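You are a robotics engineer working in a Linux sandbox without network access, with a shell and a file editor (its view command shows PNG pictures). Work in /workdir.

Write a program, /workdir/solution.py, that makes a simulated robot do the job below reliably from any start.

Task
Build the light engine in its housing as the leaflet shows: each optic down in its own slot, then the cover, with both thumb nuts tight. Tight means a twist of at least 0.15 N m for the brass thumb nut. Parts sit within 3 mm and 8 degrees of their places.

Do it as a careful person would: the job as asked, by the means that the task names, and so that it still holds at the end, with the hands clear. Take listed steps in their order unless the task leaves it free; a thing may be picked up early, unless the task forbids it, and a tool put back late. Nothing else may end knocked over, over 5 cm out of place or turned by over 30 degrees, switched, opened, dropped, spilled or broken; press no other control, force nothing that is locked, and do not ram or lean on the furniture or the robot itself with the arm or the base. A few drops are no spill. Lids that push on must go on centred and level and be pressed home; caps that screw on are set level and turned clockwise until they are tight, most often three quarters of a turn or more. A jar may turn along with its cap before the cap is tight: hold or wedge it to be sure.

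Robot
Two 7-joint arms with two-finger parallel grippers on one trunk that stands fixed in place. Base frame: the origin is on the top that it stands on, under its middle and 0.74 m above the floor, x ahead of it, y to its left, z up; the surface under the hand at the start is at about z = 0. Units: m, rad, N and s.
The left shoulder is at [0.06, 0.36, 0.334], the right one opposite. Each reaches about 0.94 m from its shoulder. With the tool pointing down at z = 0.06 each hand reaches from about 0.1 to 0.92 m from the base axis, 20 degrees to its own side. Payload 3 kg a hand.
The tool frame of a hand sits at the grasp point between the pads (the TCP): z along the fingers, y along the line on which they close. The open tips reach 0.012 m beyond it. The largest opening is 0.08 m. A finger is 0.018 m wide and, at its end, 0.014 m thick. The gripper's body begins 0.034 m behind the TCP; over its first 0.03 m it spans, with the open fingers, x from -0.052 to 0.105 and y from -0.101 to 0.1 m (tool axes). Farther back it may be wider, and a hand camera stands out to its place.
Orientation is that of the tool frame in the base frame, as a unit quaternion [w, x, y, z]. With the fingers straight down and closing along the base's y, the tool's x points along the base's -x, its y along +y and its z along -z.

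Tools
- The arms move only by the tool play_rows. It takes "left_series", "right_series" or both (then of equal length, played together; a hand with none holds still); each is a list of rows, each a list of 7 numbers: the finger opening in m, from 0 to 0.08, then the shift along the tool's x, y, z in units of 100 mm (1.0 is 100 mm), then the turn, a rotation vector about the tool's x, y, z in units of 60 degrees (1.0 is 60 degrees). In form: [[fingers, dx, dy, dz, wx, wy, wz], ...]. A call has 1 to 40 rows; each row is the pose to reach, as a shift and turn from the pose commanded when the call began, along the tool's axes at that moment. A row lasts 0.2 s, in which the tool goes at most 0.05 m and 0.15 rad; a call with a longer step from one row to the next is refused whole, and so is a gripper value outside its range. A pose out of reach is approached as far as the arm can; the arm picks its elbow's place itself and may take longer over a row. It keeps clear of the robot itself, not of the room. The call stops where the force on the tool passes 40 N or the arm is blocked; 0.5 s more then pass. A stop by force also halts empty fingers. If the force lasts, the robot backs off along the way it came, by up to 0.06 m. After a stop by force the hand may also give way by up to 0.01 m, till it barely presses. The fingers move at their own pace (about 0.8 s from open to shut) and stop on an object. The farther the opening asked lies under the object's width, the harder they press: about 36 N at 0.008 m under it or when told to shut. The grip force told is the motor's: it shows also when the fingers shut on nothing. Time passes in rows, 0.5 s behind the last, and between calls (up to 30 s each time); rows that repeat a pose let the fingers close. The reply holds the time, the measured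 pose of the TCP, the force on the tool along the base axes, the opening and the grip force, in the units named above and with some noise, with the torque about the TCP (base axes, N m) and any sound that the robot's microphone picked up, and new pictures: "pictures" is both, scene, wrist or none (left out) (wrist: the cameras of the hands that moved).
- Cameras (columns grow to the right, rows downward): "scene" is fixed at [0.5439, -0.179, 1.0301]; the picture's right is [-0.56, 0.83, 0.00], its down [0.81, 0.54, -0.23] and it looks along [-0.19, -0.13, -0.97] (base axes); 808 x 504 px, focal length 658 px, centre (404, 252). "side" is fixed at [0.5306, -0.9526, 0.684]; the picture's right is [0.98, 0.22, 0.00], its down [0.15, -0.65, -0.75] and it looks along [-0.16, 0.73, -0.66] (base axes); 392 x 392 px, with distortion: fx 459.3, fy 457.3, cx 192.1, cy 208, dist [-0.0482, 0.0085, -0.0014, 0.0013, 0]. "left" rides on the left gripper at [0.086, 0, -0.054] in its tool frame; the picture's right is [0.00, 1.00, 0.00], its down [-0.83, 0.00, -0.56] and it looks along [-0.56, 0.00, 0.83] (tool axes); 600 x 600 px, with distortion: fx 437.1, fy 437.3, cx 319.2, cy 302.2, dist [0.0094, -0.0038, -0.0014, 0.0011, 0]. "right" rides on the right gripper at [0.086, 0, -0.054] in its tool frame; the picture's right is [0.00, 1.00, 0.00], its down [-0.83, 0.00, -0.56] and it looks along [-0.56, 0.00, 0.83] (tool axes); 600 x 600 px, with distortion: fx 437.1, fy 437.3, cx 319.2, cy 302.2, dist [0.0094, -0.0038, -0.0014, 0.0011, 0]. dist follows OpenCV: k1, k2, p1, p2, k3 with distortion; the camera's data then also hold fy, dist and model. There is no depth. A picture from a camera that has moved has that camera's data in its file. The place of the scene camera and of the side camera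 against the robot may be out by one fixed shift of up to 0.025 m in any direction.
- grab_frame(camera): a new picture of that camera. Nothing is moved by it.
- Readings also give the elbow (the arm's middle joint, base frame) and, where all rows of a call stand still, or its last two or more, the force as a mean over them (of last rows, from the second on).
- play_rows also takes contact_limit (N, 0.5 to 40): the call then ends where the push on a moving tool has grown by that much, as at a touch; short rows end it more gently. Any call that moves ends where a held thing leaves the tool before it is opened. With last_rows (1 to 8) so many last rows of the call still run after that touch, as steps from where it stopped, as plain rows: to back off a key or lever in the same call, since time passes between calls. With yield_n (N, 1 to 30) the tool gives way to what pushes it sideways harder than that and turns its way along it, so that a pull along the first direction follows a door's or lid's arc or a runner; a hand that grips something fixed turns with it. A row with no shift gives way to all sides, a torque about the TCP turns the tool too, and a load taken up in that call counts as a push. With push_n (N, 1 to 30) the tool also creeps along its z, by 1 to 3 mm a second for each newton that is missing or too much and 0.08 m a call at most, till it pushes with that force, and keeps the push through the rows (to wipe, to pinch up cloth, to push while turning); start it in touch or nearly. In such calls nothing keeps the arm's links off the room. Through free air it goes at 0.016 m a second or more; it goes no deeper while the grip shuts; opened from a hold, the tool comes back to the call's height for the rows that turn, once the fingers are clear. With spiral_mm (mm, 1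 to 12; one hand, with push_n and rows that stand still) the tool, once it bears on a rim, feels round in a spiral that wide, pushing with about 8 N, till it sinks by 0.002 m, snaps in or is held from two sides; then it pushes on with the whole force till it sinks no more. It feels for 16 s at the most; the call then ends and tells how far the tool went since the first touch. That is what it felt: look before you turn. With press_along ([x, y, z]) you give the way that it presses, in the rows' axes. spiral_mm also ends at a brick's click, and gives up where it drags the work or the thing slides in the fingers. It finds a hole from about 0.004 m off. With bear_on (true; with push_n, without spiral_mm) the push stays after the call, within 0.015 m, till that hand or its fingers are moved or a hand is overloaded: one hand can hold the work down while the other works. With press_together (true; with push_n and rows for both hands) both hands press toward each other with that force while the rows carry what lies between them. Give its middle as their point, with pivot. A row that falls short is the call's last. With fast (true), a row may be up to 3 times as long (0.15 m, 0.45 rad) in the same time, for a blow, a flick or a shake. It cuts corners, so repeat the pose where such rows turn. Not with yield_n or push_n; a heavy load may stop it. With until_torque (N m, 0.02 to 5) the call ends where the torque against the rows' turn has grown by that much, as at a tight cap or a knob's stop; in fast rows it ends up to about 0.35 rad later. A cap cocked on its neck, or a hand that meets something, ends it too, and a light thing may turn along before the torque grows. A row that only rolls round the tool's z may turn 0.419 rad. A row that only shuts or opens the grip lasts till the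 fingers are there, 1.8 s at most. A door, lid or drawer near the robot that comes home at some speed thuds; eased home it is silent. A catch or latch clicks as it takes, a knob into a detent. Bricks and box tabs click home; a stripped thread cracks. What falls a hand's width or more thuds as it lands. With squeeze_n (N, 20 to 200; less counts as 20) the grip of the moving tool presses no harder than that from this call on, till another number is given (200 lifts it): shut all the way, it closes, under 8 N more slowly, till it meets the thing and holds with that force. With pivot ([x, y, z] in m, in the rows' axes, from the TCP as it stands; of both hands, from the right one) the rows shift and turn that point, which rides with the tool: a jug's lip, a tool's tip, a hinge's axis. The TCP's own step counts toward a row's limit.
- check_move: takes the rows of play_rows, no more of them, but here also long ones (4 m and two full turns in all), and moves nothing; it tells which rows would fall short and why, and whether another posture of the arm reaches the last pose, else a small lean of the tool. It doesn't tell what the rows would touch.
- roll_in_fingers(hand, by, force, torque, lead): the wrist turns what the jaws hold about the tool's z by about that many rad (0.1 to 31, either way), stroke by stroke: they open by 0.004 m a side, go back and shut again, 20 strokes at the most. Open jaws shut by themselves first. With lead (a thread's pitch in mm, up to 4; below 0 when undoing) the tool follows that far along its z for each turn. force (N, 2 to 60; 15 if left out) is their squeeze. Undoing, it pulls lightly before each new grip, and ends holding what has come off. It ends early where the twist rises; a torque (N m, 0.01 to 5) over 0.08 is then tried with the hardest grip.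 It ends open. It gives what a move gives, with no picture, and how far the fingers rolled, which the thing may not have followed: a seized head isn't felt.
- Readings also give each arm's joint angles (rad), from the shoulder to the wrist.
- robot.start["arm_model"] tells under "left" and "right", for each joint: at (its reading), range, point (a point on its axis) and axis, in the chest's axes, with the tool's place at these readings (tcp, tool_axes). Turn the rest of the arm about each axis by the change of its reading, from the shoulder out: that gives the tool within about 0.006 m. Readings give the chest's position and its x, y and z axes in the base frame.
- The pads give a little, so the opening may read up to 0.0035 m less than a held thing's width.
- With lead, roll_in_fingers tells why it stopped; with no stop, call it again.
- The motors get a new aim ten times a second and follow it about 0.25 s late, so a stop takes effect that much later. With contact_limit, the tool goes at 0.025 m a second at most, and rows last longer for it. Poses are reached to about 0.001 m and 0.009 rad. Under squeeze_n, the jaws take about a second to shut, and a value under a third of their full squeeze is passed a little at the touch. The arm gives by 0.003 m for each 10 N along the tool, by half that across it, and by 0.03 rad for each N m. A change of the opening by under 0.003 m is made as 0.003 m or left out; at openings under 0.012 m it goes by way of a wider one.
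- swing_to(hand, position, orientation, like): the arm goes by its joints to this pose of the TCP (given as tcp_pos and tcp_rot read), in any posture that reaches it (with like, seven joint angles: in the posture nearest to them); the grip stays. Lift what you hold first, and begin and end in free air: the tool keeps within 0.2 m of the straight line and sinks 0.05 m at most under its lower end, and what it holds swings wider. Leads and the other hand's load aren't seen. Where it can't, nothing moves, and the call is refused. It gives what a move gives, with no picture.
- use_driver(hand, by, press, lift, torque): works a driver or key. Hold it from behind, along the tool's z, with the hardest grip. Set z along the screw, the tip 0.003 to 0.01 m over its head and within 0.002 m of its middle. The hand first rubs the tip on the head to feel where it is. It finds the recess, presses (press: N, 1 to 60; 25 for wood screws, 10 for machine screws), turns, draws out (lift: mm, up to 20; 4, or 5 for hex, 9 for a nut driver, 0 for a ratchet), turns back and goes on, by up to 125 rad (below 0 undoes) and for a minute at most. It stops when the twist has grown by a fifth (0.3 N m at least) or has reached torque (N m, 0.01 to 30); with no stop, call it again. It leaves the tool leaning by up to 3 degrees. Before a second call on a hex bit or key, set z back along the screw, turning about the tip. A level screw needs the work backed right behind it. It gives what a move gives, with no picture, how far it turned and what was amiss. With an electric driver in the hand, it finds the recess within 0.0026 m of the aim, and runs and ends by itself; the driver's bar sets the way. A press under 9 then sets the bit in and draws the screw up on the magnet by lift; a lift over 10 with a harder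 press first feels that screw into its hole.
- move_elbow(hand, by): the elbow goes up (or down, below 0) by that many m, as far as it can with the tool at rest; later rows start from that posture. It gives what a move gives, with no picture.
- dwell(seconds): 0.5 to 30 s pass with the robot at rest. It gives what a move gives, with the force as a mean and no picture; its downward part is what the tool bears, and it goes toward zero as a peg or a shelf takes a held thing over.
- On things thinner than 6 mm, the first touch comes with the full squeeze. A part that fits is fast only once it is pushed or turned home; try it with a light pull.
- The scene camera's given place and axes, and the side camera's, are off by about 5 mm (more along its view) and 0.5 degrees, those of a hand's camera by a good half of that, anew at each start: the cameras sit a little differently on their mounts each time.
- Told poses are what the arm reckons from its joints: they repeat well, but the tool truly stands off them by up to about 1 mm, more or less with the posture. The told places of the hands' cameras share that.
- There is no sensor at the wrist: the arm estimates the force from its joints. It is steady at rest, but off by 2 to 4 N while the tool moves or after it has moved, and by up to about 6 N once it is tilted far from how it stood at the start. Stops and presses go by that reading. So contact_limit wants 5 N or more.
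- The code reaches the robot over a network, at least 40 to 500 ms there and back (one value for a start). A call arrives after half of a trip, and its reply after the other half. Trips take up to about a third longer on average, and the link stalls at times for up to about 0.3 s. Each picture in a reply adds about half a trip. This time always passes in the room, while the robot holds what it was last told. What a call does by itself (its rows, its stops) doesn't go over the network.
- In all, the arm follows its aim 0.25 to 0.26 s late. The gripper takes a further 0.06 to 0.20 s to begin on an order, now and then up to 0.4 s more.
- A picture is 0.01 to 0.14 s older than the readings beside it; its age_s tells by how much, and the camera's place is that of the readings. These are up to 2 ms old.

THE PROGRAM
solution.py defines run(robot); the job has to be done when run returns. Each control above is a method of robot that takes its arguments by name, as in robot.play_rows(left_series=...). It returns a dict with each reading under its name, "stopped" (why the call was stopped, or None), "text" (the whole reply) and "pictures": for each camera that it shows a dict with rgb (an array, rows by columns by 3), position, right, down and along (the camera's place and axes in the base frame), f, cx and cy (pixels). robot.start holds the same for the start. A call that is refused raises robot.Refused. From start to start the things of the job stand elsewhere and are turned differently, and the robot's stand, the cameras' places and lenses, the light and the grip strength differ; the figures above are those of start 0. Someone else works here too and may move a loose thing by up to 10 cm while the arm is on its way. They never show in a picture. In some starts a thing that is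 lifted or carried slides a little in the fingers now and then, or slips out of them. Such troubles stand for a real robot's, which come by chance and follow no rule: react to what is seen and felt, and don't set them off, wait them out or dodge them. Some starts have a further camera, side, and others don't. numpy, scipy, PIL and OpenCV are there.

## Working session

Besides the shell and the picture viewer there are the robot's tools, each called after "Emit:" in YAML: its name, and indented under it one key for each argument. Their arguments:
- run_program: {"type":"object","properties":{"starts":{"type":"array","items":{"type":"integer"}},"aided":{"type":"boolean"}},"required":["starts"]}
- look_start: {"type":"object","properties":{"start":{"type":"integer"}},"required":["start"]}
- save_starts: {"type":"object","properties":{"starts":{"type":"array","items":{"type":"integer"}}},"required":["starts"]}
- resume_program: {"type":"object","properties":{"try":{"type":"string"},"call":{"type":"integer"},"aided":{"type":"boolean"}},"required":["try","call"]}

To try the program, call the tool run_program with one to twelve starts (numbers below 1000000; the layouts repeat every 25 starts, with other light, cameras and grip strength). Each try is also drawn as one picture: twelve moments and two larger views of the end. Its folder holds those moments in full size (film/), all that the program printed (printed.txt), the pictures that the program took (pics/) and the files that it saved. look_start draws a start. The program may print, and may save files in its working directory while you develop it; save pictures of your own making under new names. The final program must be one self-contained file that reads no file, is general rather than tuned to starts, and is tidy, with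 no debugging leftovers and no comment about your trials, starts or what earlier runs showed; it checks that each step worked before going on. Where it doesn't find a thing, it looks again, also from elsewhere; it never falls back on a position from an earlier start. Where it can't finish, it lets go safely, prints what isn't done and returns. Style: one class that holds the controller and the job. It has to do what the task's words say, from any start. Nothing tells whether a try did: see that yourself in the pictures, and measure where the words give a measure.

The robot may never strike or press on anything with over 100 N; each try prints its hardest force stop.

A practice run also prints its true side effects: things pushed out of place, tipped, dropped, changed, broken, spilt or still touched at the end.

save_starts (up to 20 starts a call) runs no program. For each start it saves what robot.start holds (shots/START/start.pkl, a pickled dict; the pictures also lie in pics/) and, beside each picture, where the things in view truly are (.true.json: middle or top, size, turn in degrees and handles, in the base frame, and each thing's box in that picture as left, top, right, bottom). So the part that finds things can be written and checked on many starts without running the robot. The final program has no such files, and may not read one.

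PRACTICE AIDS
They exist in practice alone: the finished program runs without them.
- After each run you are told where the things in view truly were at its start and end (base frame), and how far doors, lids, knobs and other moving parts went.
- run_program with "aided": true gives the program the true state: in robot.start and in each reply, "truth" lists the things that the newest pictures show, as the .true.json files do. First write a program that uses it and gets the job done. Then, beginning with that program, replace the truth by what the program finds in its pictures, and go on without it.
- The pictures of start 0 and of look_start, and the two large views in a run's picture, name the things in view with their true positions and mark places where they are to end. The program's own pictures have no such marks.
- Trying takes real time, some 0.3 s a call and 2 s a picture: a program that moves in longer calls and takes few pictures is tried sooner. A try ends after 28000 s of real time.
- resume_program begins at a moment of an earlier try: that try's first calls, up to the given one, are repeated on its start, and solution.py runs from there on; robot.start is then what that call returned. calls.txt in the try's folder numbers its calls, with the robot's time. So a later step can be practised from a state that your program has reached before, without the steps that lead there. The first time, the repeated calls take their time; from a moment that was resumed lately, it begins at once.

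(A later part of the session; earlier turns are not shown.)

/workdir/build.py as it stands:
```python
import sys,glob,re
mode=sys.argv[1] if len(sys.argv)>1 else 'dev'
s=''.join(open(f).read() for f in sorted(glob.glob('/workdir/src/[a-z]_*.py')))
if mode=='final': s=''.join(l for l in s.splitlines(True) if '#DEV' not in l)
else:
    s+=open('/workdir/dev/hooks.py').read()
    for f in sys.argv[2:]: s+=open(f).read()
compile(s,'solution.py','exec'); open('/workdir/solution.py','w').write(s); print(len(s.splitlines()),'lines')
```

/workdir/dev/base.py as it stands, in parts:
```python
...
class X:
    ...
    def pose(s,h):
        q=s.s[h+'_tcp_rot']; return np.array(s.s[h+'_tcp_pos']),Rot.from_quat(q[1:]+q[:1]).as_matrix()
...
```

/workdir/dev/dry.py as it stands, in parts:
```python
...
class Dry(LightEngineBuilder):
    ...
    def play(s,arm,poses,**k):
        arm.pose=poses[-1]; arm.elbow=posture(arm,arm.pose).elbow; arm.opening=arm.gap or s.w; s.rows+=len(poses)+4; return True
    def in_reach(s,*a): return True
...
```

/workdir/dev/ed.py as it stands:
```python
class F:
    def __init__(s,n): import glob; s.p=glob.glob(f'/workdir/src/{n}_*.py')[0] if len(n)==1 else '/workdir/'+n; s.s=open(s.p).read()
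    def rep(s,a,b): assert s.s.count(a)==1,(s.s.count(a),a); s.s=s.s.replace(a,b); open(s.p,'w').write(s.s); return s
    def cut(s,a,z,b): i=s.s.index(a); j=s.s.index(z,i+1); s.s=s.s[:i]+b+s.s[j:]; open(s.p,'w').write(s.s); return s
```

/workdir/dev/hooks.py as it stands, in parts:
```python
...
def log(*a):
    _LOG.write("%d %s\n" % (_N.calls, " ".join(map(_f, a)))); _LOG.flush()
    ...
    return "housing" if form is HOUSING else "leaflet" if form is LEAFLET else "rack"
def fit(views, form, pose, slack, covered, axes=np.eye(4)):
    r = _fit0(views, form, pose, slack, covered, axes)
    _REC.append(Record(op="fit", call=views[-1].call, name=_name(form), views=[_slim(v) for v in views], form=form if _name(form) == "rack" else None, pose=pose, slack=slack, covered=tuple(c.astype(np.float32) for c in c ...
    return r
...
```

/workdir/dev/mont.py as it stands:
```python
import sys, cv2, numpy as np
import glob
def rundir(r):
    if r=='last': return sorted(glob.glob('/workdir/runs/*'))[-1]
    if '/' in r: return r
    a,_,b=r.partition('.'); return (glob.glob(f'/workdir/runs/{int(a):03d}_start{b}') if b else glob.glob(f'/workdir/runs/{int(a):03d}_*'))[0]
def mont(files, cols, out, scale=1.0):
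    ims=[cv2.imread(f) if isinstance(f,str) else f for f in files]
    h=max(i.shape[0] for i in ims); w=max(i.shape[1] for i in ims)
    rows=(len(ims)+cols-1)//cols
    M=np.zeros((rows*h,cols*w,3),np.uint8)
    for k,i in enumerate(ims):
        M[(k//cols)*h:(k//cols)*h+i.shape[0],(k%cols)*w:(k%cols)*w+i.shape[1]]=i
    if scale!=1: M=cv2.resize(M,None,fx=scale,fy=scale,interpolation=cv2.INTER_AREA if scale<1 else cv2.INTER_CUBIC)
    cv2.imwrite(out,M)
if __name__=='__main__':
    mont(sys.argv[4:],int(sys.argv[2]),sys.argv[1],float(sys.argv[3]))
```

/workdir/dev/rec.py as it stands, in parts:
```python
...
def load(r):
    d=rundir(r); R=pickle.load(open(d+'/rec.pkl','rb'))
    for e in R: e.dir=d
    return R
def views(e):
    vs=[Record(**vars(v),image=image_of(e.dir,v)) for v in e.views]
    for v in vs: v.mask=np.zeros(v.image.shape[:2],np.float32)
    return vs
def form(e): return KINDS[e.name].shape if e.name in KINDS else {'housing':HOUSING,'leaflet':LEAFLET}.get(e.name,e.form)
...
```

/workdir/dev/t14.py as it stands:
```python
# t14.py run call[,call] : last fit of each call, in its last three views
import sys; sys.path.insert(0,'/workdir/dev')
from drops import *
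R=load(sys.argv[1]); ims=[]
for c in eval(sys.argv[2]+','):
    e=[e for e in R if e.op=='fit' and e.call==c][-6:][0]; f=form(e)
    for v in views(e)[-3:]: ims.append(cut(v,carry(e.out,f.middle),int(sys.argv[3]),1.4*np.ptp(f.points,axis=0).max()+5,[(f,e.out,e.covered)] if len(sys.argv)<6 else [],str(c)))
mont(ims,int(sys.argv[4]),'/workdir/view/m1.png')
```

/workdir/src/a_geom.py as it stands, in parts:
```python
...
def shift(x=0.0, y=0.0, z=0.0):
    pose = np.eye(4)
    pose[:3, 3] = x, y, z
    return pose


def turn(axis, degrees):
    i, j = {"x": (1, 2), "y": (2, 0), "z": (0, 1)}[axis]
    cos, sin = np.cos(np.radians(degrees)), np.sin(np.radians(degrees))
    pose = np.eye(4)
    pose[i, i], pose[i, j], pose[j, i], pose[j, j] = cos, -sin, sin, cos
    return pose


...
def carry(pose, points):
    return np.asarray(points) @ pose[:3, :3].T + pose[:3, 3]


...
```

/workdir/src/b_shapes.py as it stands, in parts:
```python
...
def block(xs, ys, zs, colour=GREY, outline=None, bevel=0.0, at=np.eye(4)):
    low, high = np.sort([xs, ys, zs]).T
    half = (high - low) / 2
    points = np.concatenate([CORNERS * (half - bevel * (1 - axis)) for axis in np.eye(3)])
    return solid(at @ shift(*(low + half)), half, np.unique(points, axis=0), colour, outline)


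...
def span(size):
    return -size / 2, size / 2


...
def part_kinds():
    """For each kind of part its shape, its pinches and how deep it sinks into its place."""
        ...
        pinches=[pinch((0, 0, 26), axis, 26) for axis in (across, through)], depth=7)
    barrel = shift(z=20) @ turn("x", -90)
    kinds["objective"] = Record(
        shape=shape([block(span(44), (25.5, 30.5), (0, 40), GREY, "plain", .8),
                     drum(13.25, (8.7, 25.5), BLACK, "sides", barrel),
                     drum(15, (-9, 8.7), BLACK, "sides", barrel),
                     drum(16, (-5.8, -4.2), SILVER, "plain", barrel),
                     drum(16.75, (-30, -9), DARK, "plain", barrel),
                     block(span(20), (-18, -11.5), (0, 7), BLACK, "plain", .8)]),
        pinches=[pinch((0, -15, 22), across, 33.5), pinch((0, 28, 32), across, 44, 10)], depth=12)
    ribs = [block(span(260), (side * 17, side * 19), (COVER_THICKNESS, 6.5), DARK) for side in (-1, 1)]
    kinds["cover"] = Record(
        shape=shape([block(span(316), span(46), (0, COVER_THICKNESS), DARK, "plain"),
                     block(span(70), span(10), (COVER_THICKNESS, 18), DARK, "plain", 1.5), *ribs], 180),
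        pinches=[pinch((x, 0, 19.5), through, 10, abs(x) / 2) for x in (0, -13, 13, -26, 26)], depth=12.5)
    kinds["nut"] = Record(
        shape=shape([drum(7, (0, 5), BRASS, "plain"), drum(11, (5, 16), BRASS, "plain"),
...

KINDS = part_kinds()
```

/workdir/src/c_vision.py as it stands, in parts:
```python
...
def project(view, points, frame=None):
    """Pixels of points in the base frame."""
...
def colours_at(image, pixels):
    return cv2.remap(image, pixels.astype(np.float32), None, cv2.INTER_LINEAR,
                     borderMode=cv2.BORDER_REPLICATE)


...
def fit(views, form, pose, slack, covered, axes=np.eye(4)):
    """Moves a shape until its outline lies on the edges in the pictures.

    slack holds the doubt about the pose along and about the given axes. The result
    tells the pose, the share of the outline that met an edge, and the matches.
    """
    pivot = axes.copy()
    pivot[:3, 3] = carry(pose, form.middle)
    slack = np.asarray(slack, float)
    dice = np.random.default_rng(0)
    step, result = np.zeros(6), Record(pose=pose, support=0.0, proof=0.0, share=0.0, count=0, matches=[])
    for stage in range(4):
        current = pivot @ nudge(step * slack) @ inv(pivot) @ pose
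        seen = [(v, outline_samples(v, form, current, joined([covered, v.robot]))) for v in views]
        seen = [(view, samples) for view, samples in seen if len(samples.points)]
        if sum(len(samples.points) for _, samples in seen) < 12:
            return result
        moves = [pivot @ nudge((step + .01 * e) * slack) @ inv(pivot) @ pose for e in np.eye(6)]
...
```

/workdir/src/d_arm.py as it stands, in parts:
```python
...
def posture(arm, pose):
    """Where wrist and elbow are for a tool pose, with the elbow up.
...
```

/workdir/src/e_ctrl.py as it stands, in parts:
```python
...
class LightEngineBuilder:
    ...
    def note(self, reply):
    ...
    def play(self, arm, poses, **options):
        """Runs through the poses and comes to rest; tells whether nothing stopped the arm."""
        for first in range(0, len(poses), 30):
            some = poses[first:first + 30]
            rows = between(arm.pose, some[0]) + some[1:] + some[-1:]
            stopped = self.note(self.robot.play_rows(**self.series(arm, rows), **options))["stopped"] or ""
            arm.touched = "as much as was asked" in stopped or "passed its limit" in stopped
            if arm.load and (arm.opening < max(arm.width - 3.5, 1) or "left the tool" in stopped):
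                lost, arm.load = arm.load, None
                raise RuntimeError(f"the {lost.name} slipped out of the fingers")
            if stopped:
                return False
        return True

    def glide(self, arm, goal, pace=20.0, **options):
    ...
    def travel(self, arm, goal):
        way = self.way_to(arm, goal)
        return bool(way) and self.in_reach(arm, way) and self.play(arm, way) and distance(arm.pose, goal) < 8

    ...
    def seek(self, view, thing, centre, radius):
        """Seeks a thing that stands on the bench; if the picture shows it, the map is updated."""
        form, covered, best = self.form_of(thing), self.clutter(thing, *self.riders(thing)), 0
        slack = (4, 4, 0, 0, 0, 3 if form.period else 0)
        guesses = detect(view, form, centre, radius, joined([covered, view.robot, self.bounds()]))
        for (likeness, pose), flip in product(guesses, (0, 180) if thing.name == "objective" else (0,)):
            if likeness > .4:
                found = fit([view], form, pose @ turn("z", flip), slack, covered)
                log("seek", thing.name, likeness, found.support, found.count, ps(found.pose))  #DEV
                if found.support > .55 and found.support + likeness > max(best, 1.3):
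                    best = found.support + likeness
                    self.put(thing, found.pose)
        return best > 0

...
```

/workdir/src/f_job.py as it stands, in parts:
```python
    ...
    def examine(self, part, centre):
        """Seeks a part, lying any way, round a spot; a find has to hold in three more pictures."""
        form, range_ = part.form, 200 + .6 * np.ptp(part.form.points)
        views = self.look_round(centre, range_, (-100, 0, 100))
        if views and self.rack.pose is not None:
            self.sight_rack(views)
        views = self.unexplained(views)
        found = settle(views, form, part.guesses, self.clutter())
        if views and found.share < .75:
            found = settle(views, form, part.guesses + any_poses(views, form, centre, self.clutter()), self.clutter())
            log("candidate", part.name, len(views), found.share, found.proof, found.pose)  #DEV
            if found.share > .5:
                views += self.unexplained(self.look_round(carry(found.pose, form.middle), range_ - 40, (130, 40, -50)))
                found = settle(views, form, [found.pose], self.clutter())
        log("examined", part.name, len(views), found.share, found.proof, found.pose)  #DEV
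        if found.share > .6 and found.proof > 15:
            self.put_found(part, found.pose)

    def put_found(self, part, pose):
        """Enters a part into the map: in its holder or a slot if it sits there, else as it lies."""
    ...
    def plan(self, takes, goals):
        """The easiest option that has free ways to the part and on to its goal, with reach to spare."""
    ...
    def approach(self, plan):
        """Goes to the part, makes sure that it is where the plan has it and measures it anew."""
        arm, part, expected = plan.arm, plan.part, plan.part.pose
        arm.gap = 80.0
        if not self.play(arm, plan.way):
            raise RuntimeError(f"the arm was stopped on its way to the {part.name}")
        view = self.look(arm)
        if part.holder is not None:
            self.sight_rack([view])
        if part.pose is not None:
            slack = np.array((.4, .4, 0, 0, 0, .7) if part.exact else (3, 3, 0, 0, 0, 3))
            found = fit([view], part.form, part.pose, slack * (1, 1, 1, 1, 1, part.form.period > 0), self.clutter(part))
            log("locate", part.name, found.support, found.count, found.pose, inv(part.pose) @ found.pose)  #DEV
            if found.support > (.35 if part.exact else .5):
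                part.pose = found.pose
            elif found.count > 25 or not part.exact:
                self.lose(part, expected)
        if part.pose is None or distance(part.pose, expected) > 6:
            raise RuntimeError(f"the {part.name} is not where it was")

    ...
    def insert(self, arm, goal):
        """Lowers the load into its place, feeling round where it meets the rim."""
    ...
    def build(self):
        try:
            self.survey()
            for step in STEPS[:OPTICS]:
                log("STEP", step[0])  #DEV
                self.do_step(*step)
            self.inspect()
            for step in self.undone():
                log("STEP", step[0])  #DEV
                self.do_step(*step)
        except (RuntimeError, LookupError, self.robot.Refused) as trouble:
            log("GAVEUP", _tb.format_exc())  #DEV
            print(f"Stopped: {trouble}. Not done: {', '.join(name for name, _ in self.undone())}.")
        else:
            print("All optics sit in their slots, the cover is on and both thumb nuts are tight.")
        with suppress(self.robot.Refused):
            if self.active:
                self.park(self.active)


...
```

```bash
cd /workdir && python3 dev/t14.py 027.8 646,920,1170,1194 340 3 raw; cat dev/drops.py dev/rec.py
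```

```text
import sys; sys.path.insert(0,'/workdir/dev')
from rec import *
TN={'mirror':'fold mirror','converter':'polarising converter','prism':'cross prism','objective':'flanged objective'}
def tname(n): return TN.get(n,n.replace(' panel',' picture panel').replace(' splitter',' colour splitter'))
def drops(*runs):
    out=[]
    for r in runs or ('020.2','020.3','020.4','020.5'):
        d=rundir(r); prev=[]
        for e in pickle.load(open(d+'/drops.pkl','rb')):
            e.dir=d; e.run=r; out.append(e); e.true=None
            c=[t for t in e.truth if t['name']==tname(e.name)]
            big=e.covered[0][np.sort(e.covered[1],axis=1)[:,1]>13][:,:3,3]
            c=[t for t in c if min(norm(np.vstack([big,*prev])-1000*np.array(t['centre']),axis=1))>3.5]
            if c: e.true=min(c,key=lambda t:norm(1000*np.array(t['centre'])-e.last[:3,3])); e.at=1000*np.array(e.true['centre']); prev.append(e.at)
    return out
def cut(v,at,size=200,mm=100,items=(),text=''):
    c=project(v,at); z=norm(v.frame[:3,3]-at)/437*size/mm
    M=np.array([[z,0,size/2-z*c[0]],[0,z,size/2-z*c[1]]]); im=cv2.warpAffine((255*(v.image[...,::-1]/255)**.8).astype(np.uint8),M,(size,size),flags=cv2.INTER_CUBIC)
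    for f,T,cov in items:
        for p in outline_samples(v,f,T,joined([cov,v.robot])).pixels: cv2.circle(im,tuple(np.round((M[:,:2]@p+M[:,2])*4).astype(int).tolist()),3,(0,255,0),-1,8,2)
    im=im[::-1,::-1].copy(); cv2.putText(im,text,(2,12),0,.42,(0,255,255),1); return im
if __name__=='__main__':
    ims=[]
    for i,e in enumerate(drops()):
        vs=views(e); at=e.at if e.true else e.last[:3,3]*(1,1,0)
        ok=[v for v in vs if inside(v,project(v,at),40)] or vs[-1:]
        ims.append(cut(ok[0] if e.true else vs[-1],at,190,100 if e.true else 420,text=f"{i} {e.name[:9]} "+(f"t{e.true['tilt']} d{norm((at-e.last[:3,3])[:2]):.0f} h{e.last[2,3]:.0f}" if e.true else '')))
    mont(ims,9,'/workdir/view/m1.png')
import sys; sys.path.insert(0,'/workdir/dev')
from off import *
from mont import rundir
_idx={}
def image_of(d,v):
    if d not in _idx: _idx[d]=[(f,np.array(json.load(open(f))['position'])*1e3) for f in sorted(glob.glob(d+'/pics/*.json'),key=lambda f:int(f.split('/')[-1].split('_')[0]))]
    c=[f for f,p in _idx[d] if norm(p-v.told[:3,3])<.01 and '/000_' not in f]
    if len(c)>1 and hasattr(v,'sum'): c=[f for f in c if int(cv2.imread(f[:-5]+'.png').sum())==v.sum] or c
    return cv2.imread(c[0][:-5]+'.png')[...,::-1].astype(np.float32)
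def load(r):
    d=rundir(r); R=pickle.load(open(d+'/rec.pkl','rb'))
    for e in R: e.dir=d
    return R
def views(e):
    vs=[Record(**vars(v),image=image_of(e.dir,v)) for v in e.views]
    for v in vs: v.mask=np.zeros(v.image.shape[:2],np.float32)
    return vs
def form(e): return KINDS[e.name].shape if e.name in KINDS else {'housing':HOUSING,'leaflet':LEAFLET}.get(e.name,e.form)
def crop(e,pose=None,size=400,f=None):
    v=views(e)[-1]; f=f or form(e); pose=e.out if pose is None else pose
    px=project(v,carry(pose,f.points)).clip(0,v.image.shape[1::-1]); c=(px.min(0)+px.max(0))/2; h=max(np.ptp(px,axis=0).max()*.65,30); z=size/2/h
    M=np.array([[z,0,size/2-z*c[0]],[0,z,size/2-z*c[1]]]); im=cv2.warpAffine((255*(v.image[...,::-1]/255)**.8).clip(0,255).astype(np.uint8),M,(size,size),flags=cv2.INTER_CUBIC)
    for p in outline_samples(v,f,pose,joined([e.covered,v.robot])).pixels: cv2.circle(im,tuple(np.round((M[:,:2]@p+M[:,2])*4).astype(int).tolist()),3,(0,255,0),-1,8,2)
    im=im[::-1,::-1].copy(); cv2.putText(im,f"{e.dir.split('/')[-1]}:{e.call} {e.name} {getattr(e,'support',0):.2f}",(3,14),0,.5,(0,255,255),1); return im
if __name__=='__main__':
    # rec.py run cols size call[:name] ...
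    R=load(sys.argv[1]); ims=[]
    for a in sys.argv[4:]:
        c,_,n=a.partition(':'); es=[e for e in R if e.op=='fit' and e.call==int(c) and (n in e.name if n else e.name not in('housing','rack'))]
        ims.append(crop(es[-1],size=int(sys.argv[3])))
    mont(ims,int(sys.argv[2]),'/workdir/view/m1.png')
```

View /workdir/view/m1.png

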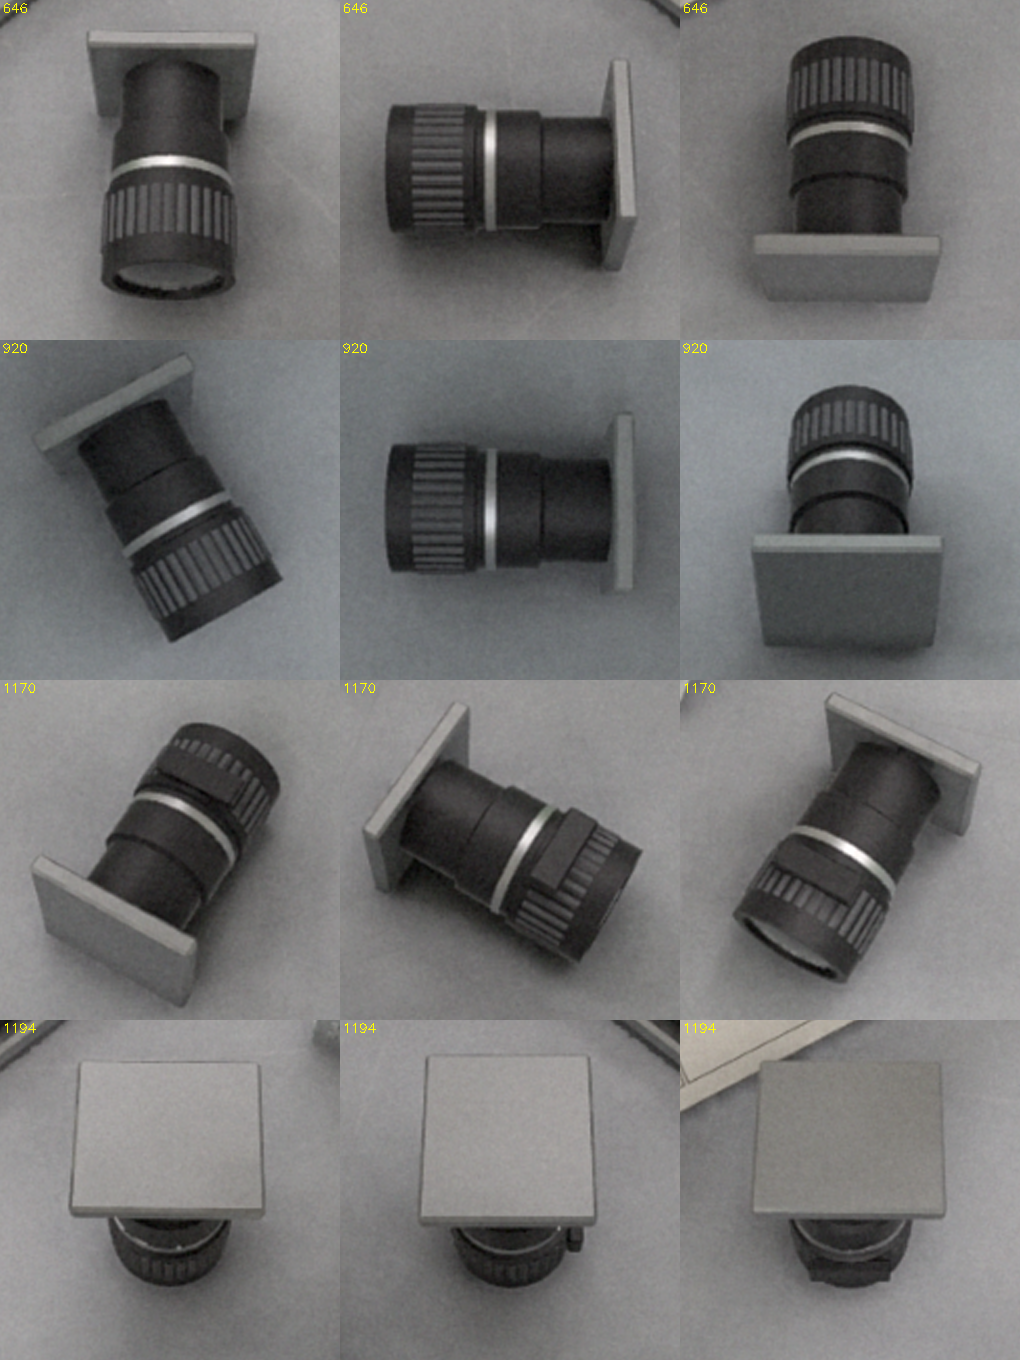

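```bash
cd /workdir && cat > dev/t15.py <<'E'
import sys; sys.path.insert(0,'/workdir/dev')
from drops import *
import re
f=KINDS['objective'].shape; over=shift(*f.middle)@turn('y',180)@shift(*-f.middle)
for run in sys.argv[1:]:
    R=load(run)
    for l in open(rundir(run)+'/log.txt'):
        if ' found objective' in l and 'slant 90' not in l:
            c=int(l.split()[0]); e=[e for e in R if e.op=='fit' and e.call==c][-6:][0]
            up=max(e.out,e.out@over,key=lambda p:p[2,2]); ys=np.arange(-25,-9.9,1)
            lines=carry(up,[[(x,y,20+np.sqrt(16.75**2-x*x)) for x in np.arange(-6,6.1,.5)] for y in ys])
            v=np.mean([np.diff(colours_at(w.image,project(w,lines)).mean(axis=2)).std(axis=1) for w in views(e)],axis=0)
            print(run,c,l.split()[-1],v.round(1).tolist())
E
python3 dev/t15.py 027.8 026.1 026.8 026.9 026.12 | sed -E 's/([0-9]\.[0-9])[0-9]{3,}/\1/g'
```

```text
027.8 646 0 [1.7, 3.7, 9.8, 10.1, 10.5, 10.5, 10.6, 10.6, 11.1, 11.6, 11.0, 10.8, 11.3, 10.8, 4.0, 2.0]
027.8 668 0 [1.8, 3.4, 10.0, 10.8, 10.8, 10.5, 10.8, 10.3, 10.1, 10.6, 10.8, 10.8, 11.0, 10.5, 4.0, 1.8]
027.8 920 0 [1.7, 3.4, 8.5, 8.8, 8.8, 8.3, 8.6, 8.6, 8.3, 8.6, 8.5, 8.0, 8.3, 8.5, 3.4, 1.6]
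027.8 970 0 [1.7, 2.5, 8.0, 8.1, 7.8, 7.9, 8.1, 8.5, 8.1, 8.3, 8.3, 8.3, 8.3, 8.1, 3.7, 1.7]
027.8 1020 0 [1.8, 2.7, 8.1, 8.8, 8.1, 8.6, 8.8, 8.3, 8.5, 8.5, 8.3, 8.6, 8.5, 8.0, 3.5, 1.8]
027.8 1070 0 [1.7, 2.7, 8.3, 8.8, 8.6, 8.3, 8.1, 8.6, 8.6, 8.6, 7.9, 8.1, 8.6, 8.1, 3.7, 1.7]
027.8 1120 0 [1.7, 3.0, 7.6, 8.5, 8.3, 8.6, 8.3, 8.1, 8.3, 7.9, 8.5, 8.3, 8.3, 7.8, 3.5, 1.6]
027.8 1170 176 [2.0, 6.9, 10.3, 9.8, 9.6, 8.1, 6.0, 2.7, 1.7, 1.3, 1.6, 1.5, 1.5, 1.2, 1.7, 2.0]
027.8 1218 0 [2.0, 4.0, 10.1, 9.8, 9.5, 9.8, 10.0, 10.3, 10.3, 9.6, 9.6, 9.5, 10.1, 10.3, 3.0, 1.7]
```

```bash
cd /workdir && python3 - <<'E'
import sys; sys.path.insert(0,'dev')
from ed import F
F('b').rep('block(span(20), (-18, -11.5), (0, 7)','block(span(20), (-18, -10), (0, 7)')
c=F('c')
c.rep('''def fit(views, form, pose, slack, covered, axes=np.eye(4)):''','''def fit(views, form, pose, slack, covered):''')
c.rep('''    slack holds the doubt about the pose along and about the given axes. The result
    tells the pose, the share of the outline that met an edge, and the matches.
    """
    pivot = axes.copy()
    pivot[:3, 3] = carry(pose, form.middle)
    slack = np.asarray(slack, float)
''','''    slack holds the doubt about the pose along and about the base axes. In the result,
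    support is the part of the outline that met an edge, share the part that met an
    unexplained edge of the right hue, and proof grows with the length of these.
    """
    pivot, slack = shift(*carry(pose, form.middle)), np.asarray(slack, float)
''')
c.s=c.s.rstrip('\n')+'''


def right_way_up(views, form, pose):
    """Corrects the pose of a lying objective: its foot is on top if it hides the ring's ribs."""
    over = shift(*form.middle) @ turn("y", 180) @ shift(*-form.middle)
    upright = max(pose, pose @ over, key=lambda way: way[2, 2])
    lines = carry(upright, RIB_LINES)
    at_foot, beside = sum(np.diff(colours_at(view.image, project(view, lines)).mean(axis=2)).std(axis=1)
                          for view in views)
    return upright if at_foot > .55 * beside else upright @ over


'''
open(c.p,'w').write(c.s)
F('b').rep('''KINDS = part_kinds()
''','''KINDS = part_kinds()
# Two lines across the top of the objective's ribbed ring: opposite its foot, and beside that.
RIB_LINES = [[(x, y, 20 + np.sqrt(16.75 ** 2 - x ** 2)) for x in np.arange(-6, 6.1, .5)] for y in (-14.5, -22)]
''')
F('f').rep('''            self.put_found(part, found.pose)
''','''            level_barrel = part.name == "objective" and abs(found.pose[2, 2]) > .9
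            self.put_found(part, right_way_up(views, form, found.pose) if level_barrel else found.pose)
''').rep('if not self.play(arm, plan.way):','if not self.follow(arm, plan.way):')
e=F('e')
e.rep('''            if stopped:
                return False
        return True
''','''            if "on something outside" in stopped:
                self.raise_elbow(arm)
            if stopped:
                return False
        return True

    def raise_elbow(self, arm):
        if norm(arm.elbow - posture(arm, arm.pose).elbow) > 60:
            log("elbow", arm.side, arm.joints, norm(arm.elbow - posture(arm, arm.pose).elbow), carry(inv(self.housing.pose), arm.elbow) if self.main else 0)  #DEV
            with suppress(self.robot.Refused):
                self.note(self.robot.move_elbow(hand=arm.side, by=.2))
            log("raised", arm.joints, norm(arm.elbow - posture(arm, arm.pose).elbow), arm.opening)  #DEV

    def follow(self, arm, way):
        """Runs along a way; the arm next to the wall goes in short stretches and keeps its elbow up."""
        if arm is self.main:
            return self.play(arm, way)
        for first in range(0, len(way), 5):
            if not self.play(arm, way[first:first + 5]):
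                return False
            self.raise_elbow(arm)
        return True
''')
e.rep('self.in_reach(arm, way) and self.play(arm, way) and','self.in_reach(arm, way) and self.follow(arm, way) and')
e.rep('''        with suppress(self.robot.Refused):
            self.note(self.robot.move_elbow(hand=arm.side, by=.1))
''','''        self.raise_elbow(arm)
''')
F('dev/hooks.py').rep('def fit(views, form, pose, slack, covered, axes=np.eye(4)):','def fit(views, form, pose, slack, covered):').rep('slack, covered, axes)','slack, covered)').rep(' axes=axes,','')
E
grep -n "axes" dev/*.py | grep -v "chest\|tool_axes" | cut -c1-120; python3 build.py dev
```

```text
1854 lines
```

Emit:
run_program:
  starts: [1,8,12,13,15,16,17,20]

```text
start 1: the program ran to its end; ended at 1917 s after 941 calls; force stops 0; side effects: none; picture: runs/029_start1/film.png
truly, at the start (base frame, m): ultraviolet filter middle [0.179, 0.046, 0.027], turned -137.0 degrees; lens array middle [0.113, 0.116, 0.027], turned -137.0 degrees; lens array middle [0.087, 0.047, 0.027], turned -137.0 degrees; polarising converter middle [0.152, -0.023, 0.027], turned -137.0 degrees; condenser middle [0.021, 0.118, 0.027], turned -137.0 degrees; yellow colour splitter middle [0.065, 0.071, 0.027], turned -137.0 degrees; pink colour splitter middle [0.135, 0.092, 0.027], turned -137.0 degrees; fold mirror middle [0.07, 0.163, 0.027], turned -137.0 degrees; fold mirror middle [0.13, 0.001, 0.027], turned -137.0 degrees; fold mirror middle [0.2, 0.022, 0.027], turned -137.0 degrees; relay lens middle [0.157, 0.069, 0.027], turned -137.0 degrees; blue picture panel middle [0.109, 0.024, 0.034], turned -137.0 degrees; green picture panel middle [0.091, 0.139, 0.034], turned -137.0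 degrees; red picture panel middle [0.043, 0.094, 0.034], turned -137.0 degrees; cross prism middle [0.141, 0.218, 0.017], turned -116.0 degrees; flanged objective middle [0.236, 0.38, 0.02], turned -133.0 degrees
truly, at the end (base frame, m): ultraviolet filter middle [0.466, 0.286, 0.031], turned -45.0 degrees; lens array middle [0.449, 0.27, 0.031], turned 135.0 degrees; lens array middle [0.432, 0.253, 0.031], turned 135.0 degrees; polarising converter middle [0.415, 0.236, 0.031], turned 135.0 degrees; condenser middle [0.396, 0.217, 0.031], turned -45.0 degrees; yellow colour splitter middle [0.366, 0.187, 0.031], turned 180.0 degrees; pink colour splitter middle [0.329, 0.149, 0.031], turned 180.0 degrees; fold mirror middle [0.318, 0.235, 0.031], turned 0.0 degrees; fold mirror middle [0.292, 0.112, 0.031], turned -180.0 degrees; fold mirror middle [0.243, 0.16, 0.031], turned -89.0 degrees; relay lens middle [0.267, 0.136, 0.031], turned -135.0 degrees; blue picture panel middle [0.298, 0.214, 0.038], turned 135.0 degrees; green picture panel middle [0.298, 0.18, 0.038], turned -135.0 degrees; red picture panel middle [0.264, 0.181, 0.038], turned 135.0 degrees; cross prism middle [0.281, 0.198, 0.029], turned -135.0 degrees; flanged objective middle [0.244, 0.235, 0.032], turned -135.0 degrees
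All optics sit in their slots, the cover is on and both thumb nuts are tight.

start 8: the program ran to its end; ended at 1364 s after 712 calls; force stops 0; side effects: none; picture: runs/029_start8/film.png
truly, at the start (base frame, m): ultraviolet filter middle [0.49, -0.413, 0.027], turned -18.0 degrees; lens array middle [0.461, -0.504, 0.027], turned -18.0 degrees; lens array middle [0.534, -0.494, 0.027], turned -18.0 degrees; polarising converter middle [0.563, -0.403, 0.027], turned -18.0 degrees; condenser middle [0.504, -0.585, 0.027], turned -18.0 degrees; yellow colour splitter middle [0.524, -0.525, 0.027], turned -18.0 degrees; pink colour splitter middle [0.471, -0.474, 0.027], turned -18.0 degrees; fold mirror middle [0.442, -0.565, 0.027], turned -18.0 degrees; fold mirror middle [0.553, -0.433, 0.027], turned -18.0 degrees; fold mirror middle [0.5, -0.383, 0.027], turned -18.0 degrees; relay lens middle [0.481, -0.443, 0.027], turned -18.0 degrees; blue picture panel middle [0.543, -0.464, 0.034], turned -18.0 degrees; green picture panel middle [0.451, -0.535, 0.034], turned -18.0 degrees; red picture panel middle [0.514, -0.555, 0.034], turned -18.0 degrees; cross prism middle [0.223, -0.371, 0.017], turned -132.0 degrees; flanged objective middle [0.204, -0.148, 0.02], turned 62.0 degrees
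truly, at the end (base frame, m): ultraviolet filter middle [0.28, -0.1, 0.031], turned 45.0 degrees; lens array middle [0.297, -0.117, 0.031], turned 45.0 degrees; lens array middle [0.313, -0.134, 0.031], turned 45.0 degrees; polarising converter middle [0.33, -0.151, 0.031], turned 45.0 degrees; condenser middle [0.349, -0.169, 0.031], turned 45.0 degrees; yellow colour splitter middle [0.379, -0.199, 0.031], turned 90.0 degrees; pink colour splitter middle [0.417, -0.237, 0.031], turned 90.0 degrees; fold mirror middle [0.331, -0.248, 0.031], turned 90.0 degrees; fold mirror middle [0.454, -0.274, 0.031], turned 90.0 degrees; fold mirror middle [0.406, -0.322, 0.031], turned 0.0 degrees; relay lens middle [0.43, -0.299, 0.031], turned -45.0 degrees; blue picture panel middle [0.352, -0.268, 0.038], turned 45.0 degrees; green picture panel middle [0.386, -0.268, 0.038], turned -45.0 degrees; red picture panel middle [0.386, -0.302, 0.038], turned 45.0 degrees; cross prism middle [0.369, -0.285, 0.029], turned -135.0 degrees; flanged objective middle [0.331, -0.322, 0.032], turned -44.0 degrees
All optics sit in their slots, the cover is on and both thumb nuts are tight.

start 12: the program ran to its end; ended at 1486 s after 657 calls; force stops 0; side effects: none; picture: runs/029_start12/film.png
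truly, at the start (base frame, m): ultraviolet filter middle [0.592, -0.405, 0.027], turned -62.0 degrees; lens array middle [0.506, -0.45, 0.027], turned -62.0 degrees; lens array middle [0.565, -0.493, 0.027], turned -62.0 degrees; polarising converter middle [0.65, -0.449, 0.027], turned -62.0 degrees; condenser middle [0.48, -0.538, 0.027], turned -62.0 degrees; yellow colour splitter middle [0.537, -0.508, 0.027], turned -62.0 degrees; pink colour splitter middle [0.535, -0.435, 0.027], turned -62.0 degrees; fold mirror middle [0.45, -0.479, 0.027], turned -62.0 degrees; fold mirror middle [0.622, -0.464, 0.027], turned -62.0 degrees; fold mirror middle [0.62, -0.391, 0.027], turned -62.0 degrees; relay lens middle [0.563, -0.42, 0.027], turned -62.0 degrees; blue picture panel middle [0.594, -0.479, 0.034], turned -62.0 degrees; green picture panel middle [0.478, -0.464, 0.034], turned -62.0 degrees; red picture panel middle [0.509, -0.523, 0.034], turned -62.0 degrees; cross prism middle [0.063, -0.209, 0.017], turned -22.0 degrees; flanged objective middle [0.285, -0.497, 0.02], turned 124.0 degrees
truly, at the end (base frame, m): ultraviolet filter middle [0.28, -0.1, 0.031], turned 45.0 degrees; lens array middle [0.297, -0.117, 0.031], turned 45.0 degrees; lens array middle [0.313, -0.134, 0.031], turned 45.0 degrees; polarising converter middle [0.33, -0.151, 0.031], turned 45.0 degrees; condenser middle [0.349, -0.17, 0.031], turned 45.0 degrees; yellow colour splitter middle [0.379, -0.2, 0.031], turned -90.0 degrees; pink colour splitter middle [0.416, -0.237, 0.031], turned -90.0 degrees; fold mirror middle [0.331, -0.248, 0.031], turned 90.0 degrees; fold mirror middle [0.454, -0.274, 0.031], turned -90.0 degrees; fold mirror middle [0.406, -0.322,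 0.031], turned -1.0 degrees; relay lens middle [0.43, -0.299, 0.031], turned -45.0 degrees; blue picture panel middle [0.352, -0.268, 0.038], turned 45.0 degrees; green picture panel middle [0.385, -0.268, 0.038], turned -45.0 degrees; red picture panel middle [0.386, -0.302, 0.038], turned 45.0 degrees; cross prism middle [0.368, -0.285, 0.029], turned -45.0 degrees; flanged objective middle [0.331, -0.323, 0.032], turned -45.0 degrees
All optics sit in their slots, the cover is on and both thumb nuts are tight.

start 13: the program ran to its end; ended at 2101 s after 988 calls; force stops 0; side effects: none; picture: runs/029_start13/film.png
truly, at the start (base frame, m): ultraviolet filter middle [0.562, -0.328, 0.027], turned -59.0 degrees; lens array middle [0.48, -0.378, 0.027], turned -59.0 degrees; lens array middle [0.541, -0.417, 0.027], turned -59.0 degrees; polarising converter middle [0.623, -0.368, 0.027], turned -59.0 degrees; condenser middle [0.459, -0.467, 0.027], turned -59.0 degrees; yellow colour splitter middle [0.514, -0.434, 0.027], turned -59.0 degrees; pink colour splitter middle [0.507, -0.361, 0.027], turned -59.0 degrees; fold mirror middle [0.425, -0.411, 0.027], turned -59.0 degrees; fold mirror middle [0.596, -0.384, 0.027], turned -59.0 degrees; fold mirror middle [0.589, -0.311, 0.027], turned -59.0 degrees; relay lens middle [0.534, -0.344, 0.027], turned -59.0 degrees; blue picture panel middle [0.569, -0.401, 0.034], turned -59.0 degrees; green picture panel middle [0.452, -0.394, 0.034], turned -59.0 degrees; red picture panel middle [0.486, -0.451, 0.034], turned -59.0 degrees; cross prism middle [0.45, -0.115, 0.017], turned -63.0 degrees; flanged objective middle [0.056, 0.098, 0.02], turned -177.0 degrees
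truly, at the end (base frame, m): ultraviolet filter middle [0.244, -0.065, 0.031], turned 45.0 degrees; lens array middle [0.261, -0.081, 0.031], turned 45.0 degrees; lens array middle [0.278, -0.098, 0.031], turned 45.0 degrees; polarising converter middle [0.295, -0.116, 0.031], turned -135.0 degrees; condenser middle [0.314, -0.134, 0.031], turned 45.0 degrees; yellow colour splitter middle [0.343, -0.164, 0.031], turned -90.0 degrees; pink colour splitter middle [0.381, -0.201, 0.031], turned -90.0 degrees; fold mirror middle [0.295, -0.212, 0.031], turned -90.0 degrees; fold mirror middle [0.418, -0.239, 0.031], turned -90.0 degrees; fold mirror middle [0.37, -0.288, 0.031], turned 0.0 degrees; relay lens middle [0.395, -0.263, 0.031], turned -45.0 degrees; blue picture panel middle [0.316, -0.233, 0.038], turned 45.0 degrees; green picture panel middle [0.35, -0.233, 0.038], turned -45.0 degrees; red picture panel middle [0.35, -0.266, 0.038], turned 45.0 degrees; cross prism middle [0.333, -0.25, 0.029], turned -45.0 degrees; flanged objective middle [0.296, -0.287, 0.032], turned -45.0 degrees
All optics sit in their slots, the cover is on and both thumb nuts are tight.

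start 15: the program ran to its end; ended at 283 s after 166 calls; force stops 0; side effects: none; picture: runs/029_start15/film.png
truly, at the start (base frame, m): ultraviolet filter middle [0.606, -0.372, 0.027], turned -54.0 degrees; lens array middle [0.528, -0.428, 0.027], turned -54.0 degrees; lens array middle [0.592, -0.463, 0.027], turned -54.0 degrees; polarising converter middle [0.67, -0.407, 0.027], turned -54.0 degrees; condenser middle [0.514, -0.519, 0.027], turned -54.0 degrees; yellow colour splitter middle [0.566, -0.482, 0.027], turned -54.0 degrees; pink colour splitter middle [0.554, -0.409, 0.027], turned -54.0 degrees; fold mirror middle [0.476, -0.465, 0.027], turned -54.0 degrees; fold mirror middle [0.644, -0.426, 0.027], turned -54.0 degrees; fold mirror middle [0.632, -0.353, 0.027], turned -54.0 degrees; relay lens middle [0.58, -0.391, 0.027], turned -54.0 degrees; blue picture panel middle [0.618, -0.444, 0.034], turned -54.0 degrees; green picture panel middle [0.502, -0.447, 0.034], turned -54.0 degrees; red picture panel middle [0.54, -0.5, 0.034], turned -54.0 degrees; cross prism middle [0.091, -0.202, 0.017], turned 147.0 degrees; flanged objective middle [0.241, -0.185, 0.02], turned 23.0 degrees
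truly, at the end (base frame, m): ultraviolet filter middle [0.606, -0.372, 0.027], turned -54.0 degrees; lens array middle [0.528, -0.428, 0.027], turned -54.0 degrees; lens array middle [0.592, -0.463, 0.027], turned -54.0 degrees; polarising converter middle [0.67, -0.407, 0.027], turned -54.0 degrees; condenser middle [0.514, -0.519, 0.027], turned -54.0 degrees; yellow colour splitter middle [0.566, -0.482, 0.027], turned -54.0 degrees; pink colour splitter middle [0.554, -0.409, 0.027], turned -54.0 degrees; fold mirror middle [0.476, -0.465, 0.027], turned -54.0 degrees; fold mirror middle [0.644, -0.426, 0.027], turned -54.0 degrees; fold mirror middle [0.632, -0.353, 0.027], turned -54.0 degrees; relay lens middle [0.58, -0.391, 0.027], turned -54.0 degrees; blue picture panel middle [0.618, -0.444, 0.034], turned -54.0 degrees; green picture panel middle [0.502, -0.447, 0.034], turned -54.0 degrees; red picture panel middle [0.42, -0.269, 0.025], turned -53.0 degrees; cross prism middle [0.368, -0.285, 0.029], turned 135.0 degrees; flanged objective middle [0.241, -0.185, 0.02], turned 23.0 degrees
Stopped: no hand can get at the red panel. Not done: red panel, green panel, blue panel, mirror, mirror, mirror, relay lens, pink splitter, yellow splitter, lens array, lens array, ultraviolet filter, condenser, converter, objective, cover, nut, nut.

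start 16: the program ran to its end; ended at 1575 s after 615 calls; force stops 0; side effects: none; picture: runs/029_start16/film.png
truly, at the start (base frame, m): ultraviolet filter middle [0.641, -0.342, 0.027], turned -54.0 degrees; lens array middle [0.564, -0.399, 0.027], turned -54.0 degrees; lens array middle [0.629, -0.434, 0.027], turned -54.0 degrees; polarising converter middle [0.706, -0.376, 0.027], turned -54.0 degrees; condenser middle [0.552, -0.491, 0.027], turned -54.0 degrees; yellow colour splitter middle [0.603, -0.453, 0.027], turned -54.0 degrees; pink colour splitter middle [0.59, -0.38, 0.027], turned -54.0 degrees; fold mirror middle [0.513, -0.437, 0.027], turned -54.0 degrees; fold mirror middle [0.681, -0.395, 0.027], turned -54.0 degrees; fold mirror middle [0.667, -0.323, 0.027], turned -54.0 degrees; relay lens middle [0.616, -0.361, 0.027], turned -54.0 degrees; blue picture panel middle [0.655, -0.415, 0.034], turned -54.0 degrees; green picture panel middle [0.538, -0.418, 0.034], turned -54.0 degrees; red picture panel middle [0.578, -0.472, 0.034], turned -54.0 degrees; cross prism middle [0.117, 0.001, 0.017], turned -44.0 degrees; flanged objective middle [0.172, -0.243, 0.02], turned -49.0 degrees
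truly, at the end (base frame, m): ultraviolet filter middle [0.279, -0.099, 0.031], turned 45.0 degrees; lens array middle [0.296, -0.117, 0.031], turned 45.0 degrees; lens array middle [0.313, -0.134, 0.031], turned 45.0 degrees; polarising converter middle [0.331, -0.151, 0.031], turned 45.0 degrees; condenser middle [0.349, -0.169, 0.031], turned 45.0 degrees; yellow colour splitter middle [0.379, -0.2, 0.031], turned -90.0 degrees; pink colour splitter middle [0.416, -0.237, 0.031], turned -90.0 degrees; fold mirror middle [0.331, -0.248, 0.031], turned -90.0 degrees; fold mirror middle [0.454, -0.275, 0.031], turned -90.0 degrees; fold mirror middle [0.406, -0.323, 0.031], turned 0.0 degrees; relay lens middle [0.43, -0.299, 0.031], turned -45.0 degrees; blue picture panel middle [0.352, -0.268, 0.038], turned 45.0 degrees; green picture panel middle [0.386, -0.268, 0.038], turned -45.0 degrees; red picture panel middle [0.386, -0.302, 0.038], turned 45.0 degrees; cross prism middle [0.368, -0.285, 0.029], turned -135.0 degrees; flanged objective middle [0.331, -0.323, 0.032], turned -45.0 degrees
All optics sit in their slots, the cover is on and both thumb nuts are tight.

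start 17: the program ran to its end; ended at 3314 s after 1258 calls; force stops 0; side effects: none; picture: runs/029_start17/film.png
truly, at the start (base frame, m): ultraviolet filter middle [0.598, -0.373, 0.027], turned -52.0 degrees; lens array middle [0.522, -0.431, 0.027], turned -52.0 degrees; lens array middle [0.588, -0.464, 0.027], turned -52.0 degrees; polarising converter middle [0.664, -0.405, 0.027], turned -52.0 degrees; condenser middle [0.512, -0.523, 0.027], turned -52.0 degrees; yellow colour splitter middle [0.563, -0.484, 0.027], turned -52.0 degrees; pink colour splitter middle [0.547, -0.412, 0.027], turned -52.0 degrees; fold mirror middle [0.472, -0.471, 0.027], turned -52.0 degrees; fold mirror middle [0.638, -0.425, 0.027], turned -52.0 degrees; fold mirror middle [0.623, -0.353, 0.027], turned -52.0 degrees; relay lens middle [0.573, -0.392, 0.027], turned -52.0 degrees; blue picture panel middle [0.613, -0.444, 0.034], turned -52.0 degrees; green picture panel middle [0.497, -0.451, 0.034], turned -52.0 degrees; red picture panel middle [0.537, -0.503, 0.034], turned -52.0 degrees; cross prism middle [0.254, -0.345, 0.017], turned 71.0 degrees; flanged objective middle [0.207, -0.203, 0.02], turned 166.0 degrees
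truly, at the end (base frame, m): ultraviolet filter middle [0.279, -0.099, 0.031], turned 45.0 degrees; lens array middle [0.297, -0.117, 0.031], turned 45.0 degrees; lens array middle [0.313, -0.134, 0.031], turned 45.0 degrees; polarising converter middle [0.33, -0.151, 0.031], turned 45.0 degrees; condenser middle [0.349, -0.169, 0.031], turned 45.0 degrees; yellow colour splitter middle [0.379, -0.2, 0.031], turned -90.0 degrees; pink colour splitter middle [0.417, -0.237, 0.031], turned -90.0 degrees; fold mirror middle [0.331, -0.247, 0.031], turned 90.0 degrees; fold mirror middle [0.454, -0.275, 0.031], turned -90.0 degrees; fold mirror middle [0.406, -0.323, 0.031], turned 0.0 degrees; relay lens middle [0.43, -0.299, 0.031], turned -45.0 degrees; blue picture panel middle [0.352, -0.268, 0.038], turned 45.0 degrees; green picture panel middle [0.385, -0.268, 0.038], turned -45.0 degrees; red picture panel middle [0.385, -0.302, 0.038], turned 45.0 degrees; cross prism middle [0.368, -0.285, 0.029], turned -45.0 degrees; flanged objective middle [0.331, -0.322, 0.032], turned -45.0 degrees
Stopped: the nut does not come free. Not done: nut.

start 20: the program ran to its end; ended at 1428 s after 676 calls; force stops 0; side effects: none; picture: runs/029_start20/film.png
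truly, at the start (base frame, m): ultraviolet filter middle [0.554, -0.346, 0.027], turned -36.0 degrees; lens array middle [0.497, -0.424, 0.027], turned -36.0 degrees; lens array middle [0.57, -0.436, 0.027], turned -36.0 degrees; polarising converter middle [0.626, -0.358, 0.027], turned -36.0 degrees; condenser middle [0.514, -0.514, 0.027], turned -36.0 degrees; yellow colour splitter middle [0.551, -0.462, 0.027], turned -36.0 degrees; pink colour splitter middle [0.516, -0.398, 0.027], turned -36.0 degrees; fold mirror middle [0.46, -0.476, 0.027], turned -36.0 degrees; fold mirror middle [0.607, -0.384, 0.027], turned -36.0 degrees; fold mirror middle [0.572, -0.32, 0.027], turned -36.0 degrees; relay lens middle [0.535, -0.372, 0.027], turned -36.0 degrees; blue picture panel middle [0.588, -0.41, 0.034], turned -36.0 degrees; green picture panel middle [0.479, -0.45, 0.034], turned -36.0 degrees; red picture panel middle [0.532, -0.488, 0.034], turned -36.0 degrees; cross prism middle [0.209, -0.331, 0.017], turned 3.0 degrees; flanged objective middle [0.476, -0.178, 0.02], turned -134.0 degrees
truly, at the end (base frame, m): ultraviolet filter middle [0.279, -0.1, 0.031], turned 45.0 degrees; lens array middle [0.296, -0.117, 0.031], turned 45.0 degrees; lens array middle [0.313, -0.134, 0.031], turned 45.0 degrees; polarising converter middle [0.331, -0.151, 0.031], turned 45.0 degrees; condenser middle [0.349, -0.169, 0.031], turned 45.0 degrees; yellow colour splitter middle [0.379, -0.199, 0.031], turned 90.0 degrees; pink colour splitter middle [0.416, -0.237, 0.031], turned -90.0 degrees; fold mirror middle [0.331, -0.247, 0.031], turned 90.0 degrees; fold mirror middle [0.454, -0.275, 0.031], turned -90.0 degrees; fold mirror middle [0.406, -0.323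, 0.031], turned 0.0 degrees; relay lens middle [0.43, -0.299, 0.031], turned -45.0 degrees; blue picture panel middle [0.351, -0.268, 0.038], turned 45.0 degrees; green picture panel middle [0.385, -0.268, 0.038], turned -45.0 degrees; red picture panel middle [0.385, -0.302, 0.038], turned 45.0 degrees; cross prism middle [0.368, -0.285, 0.029], turned 45.0 degrees; flanged objective middle [0.331, -0.323, 0.032], turned -45.0 degrees
All optics sit in their slots, the cover is on and both thumb nuts are tight.
```

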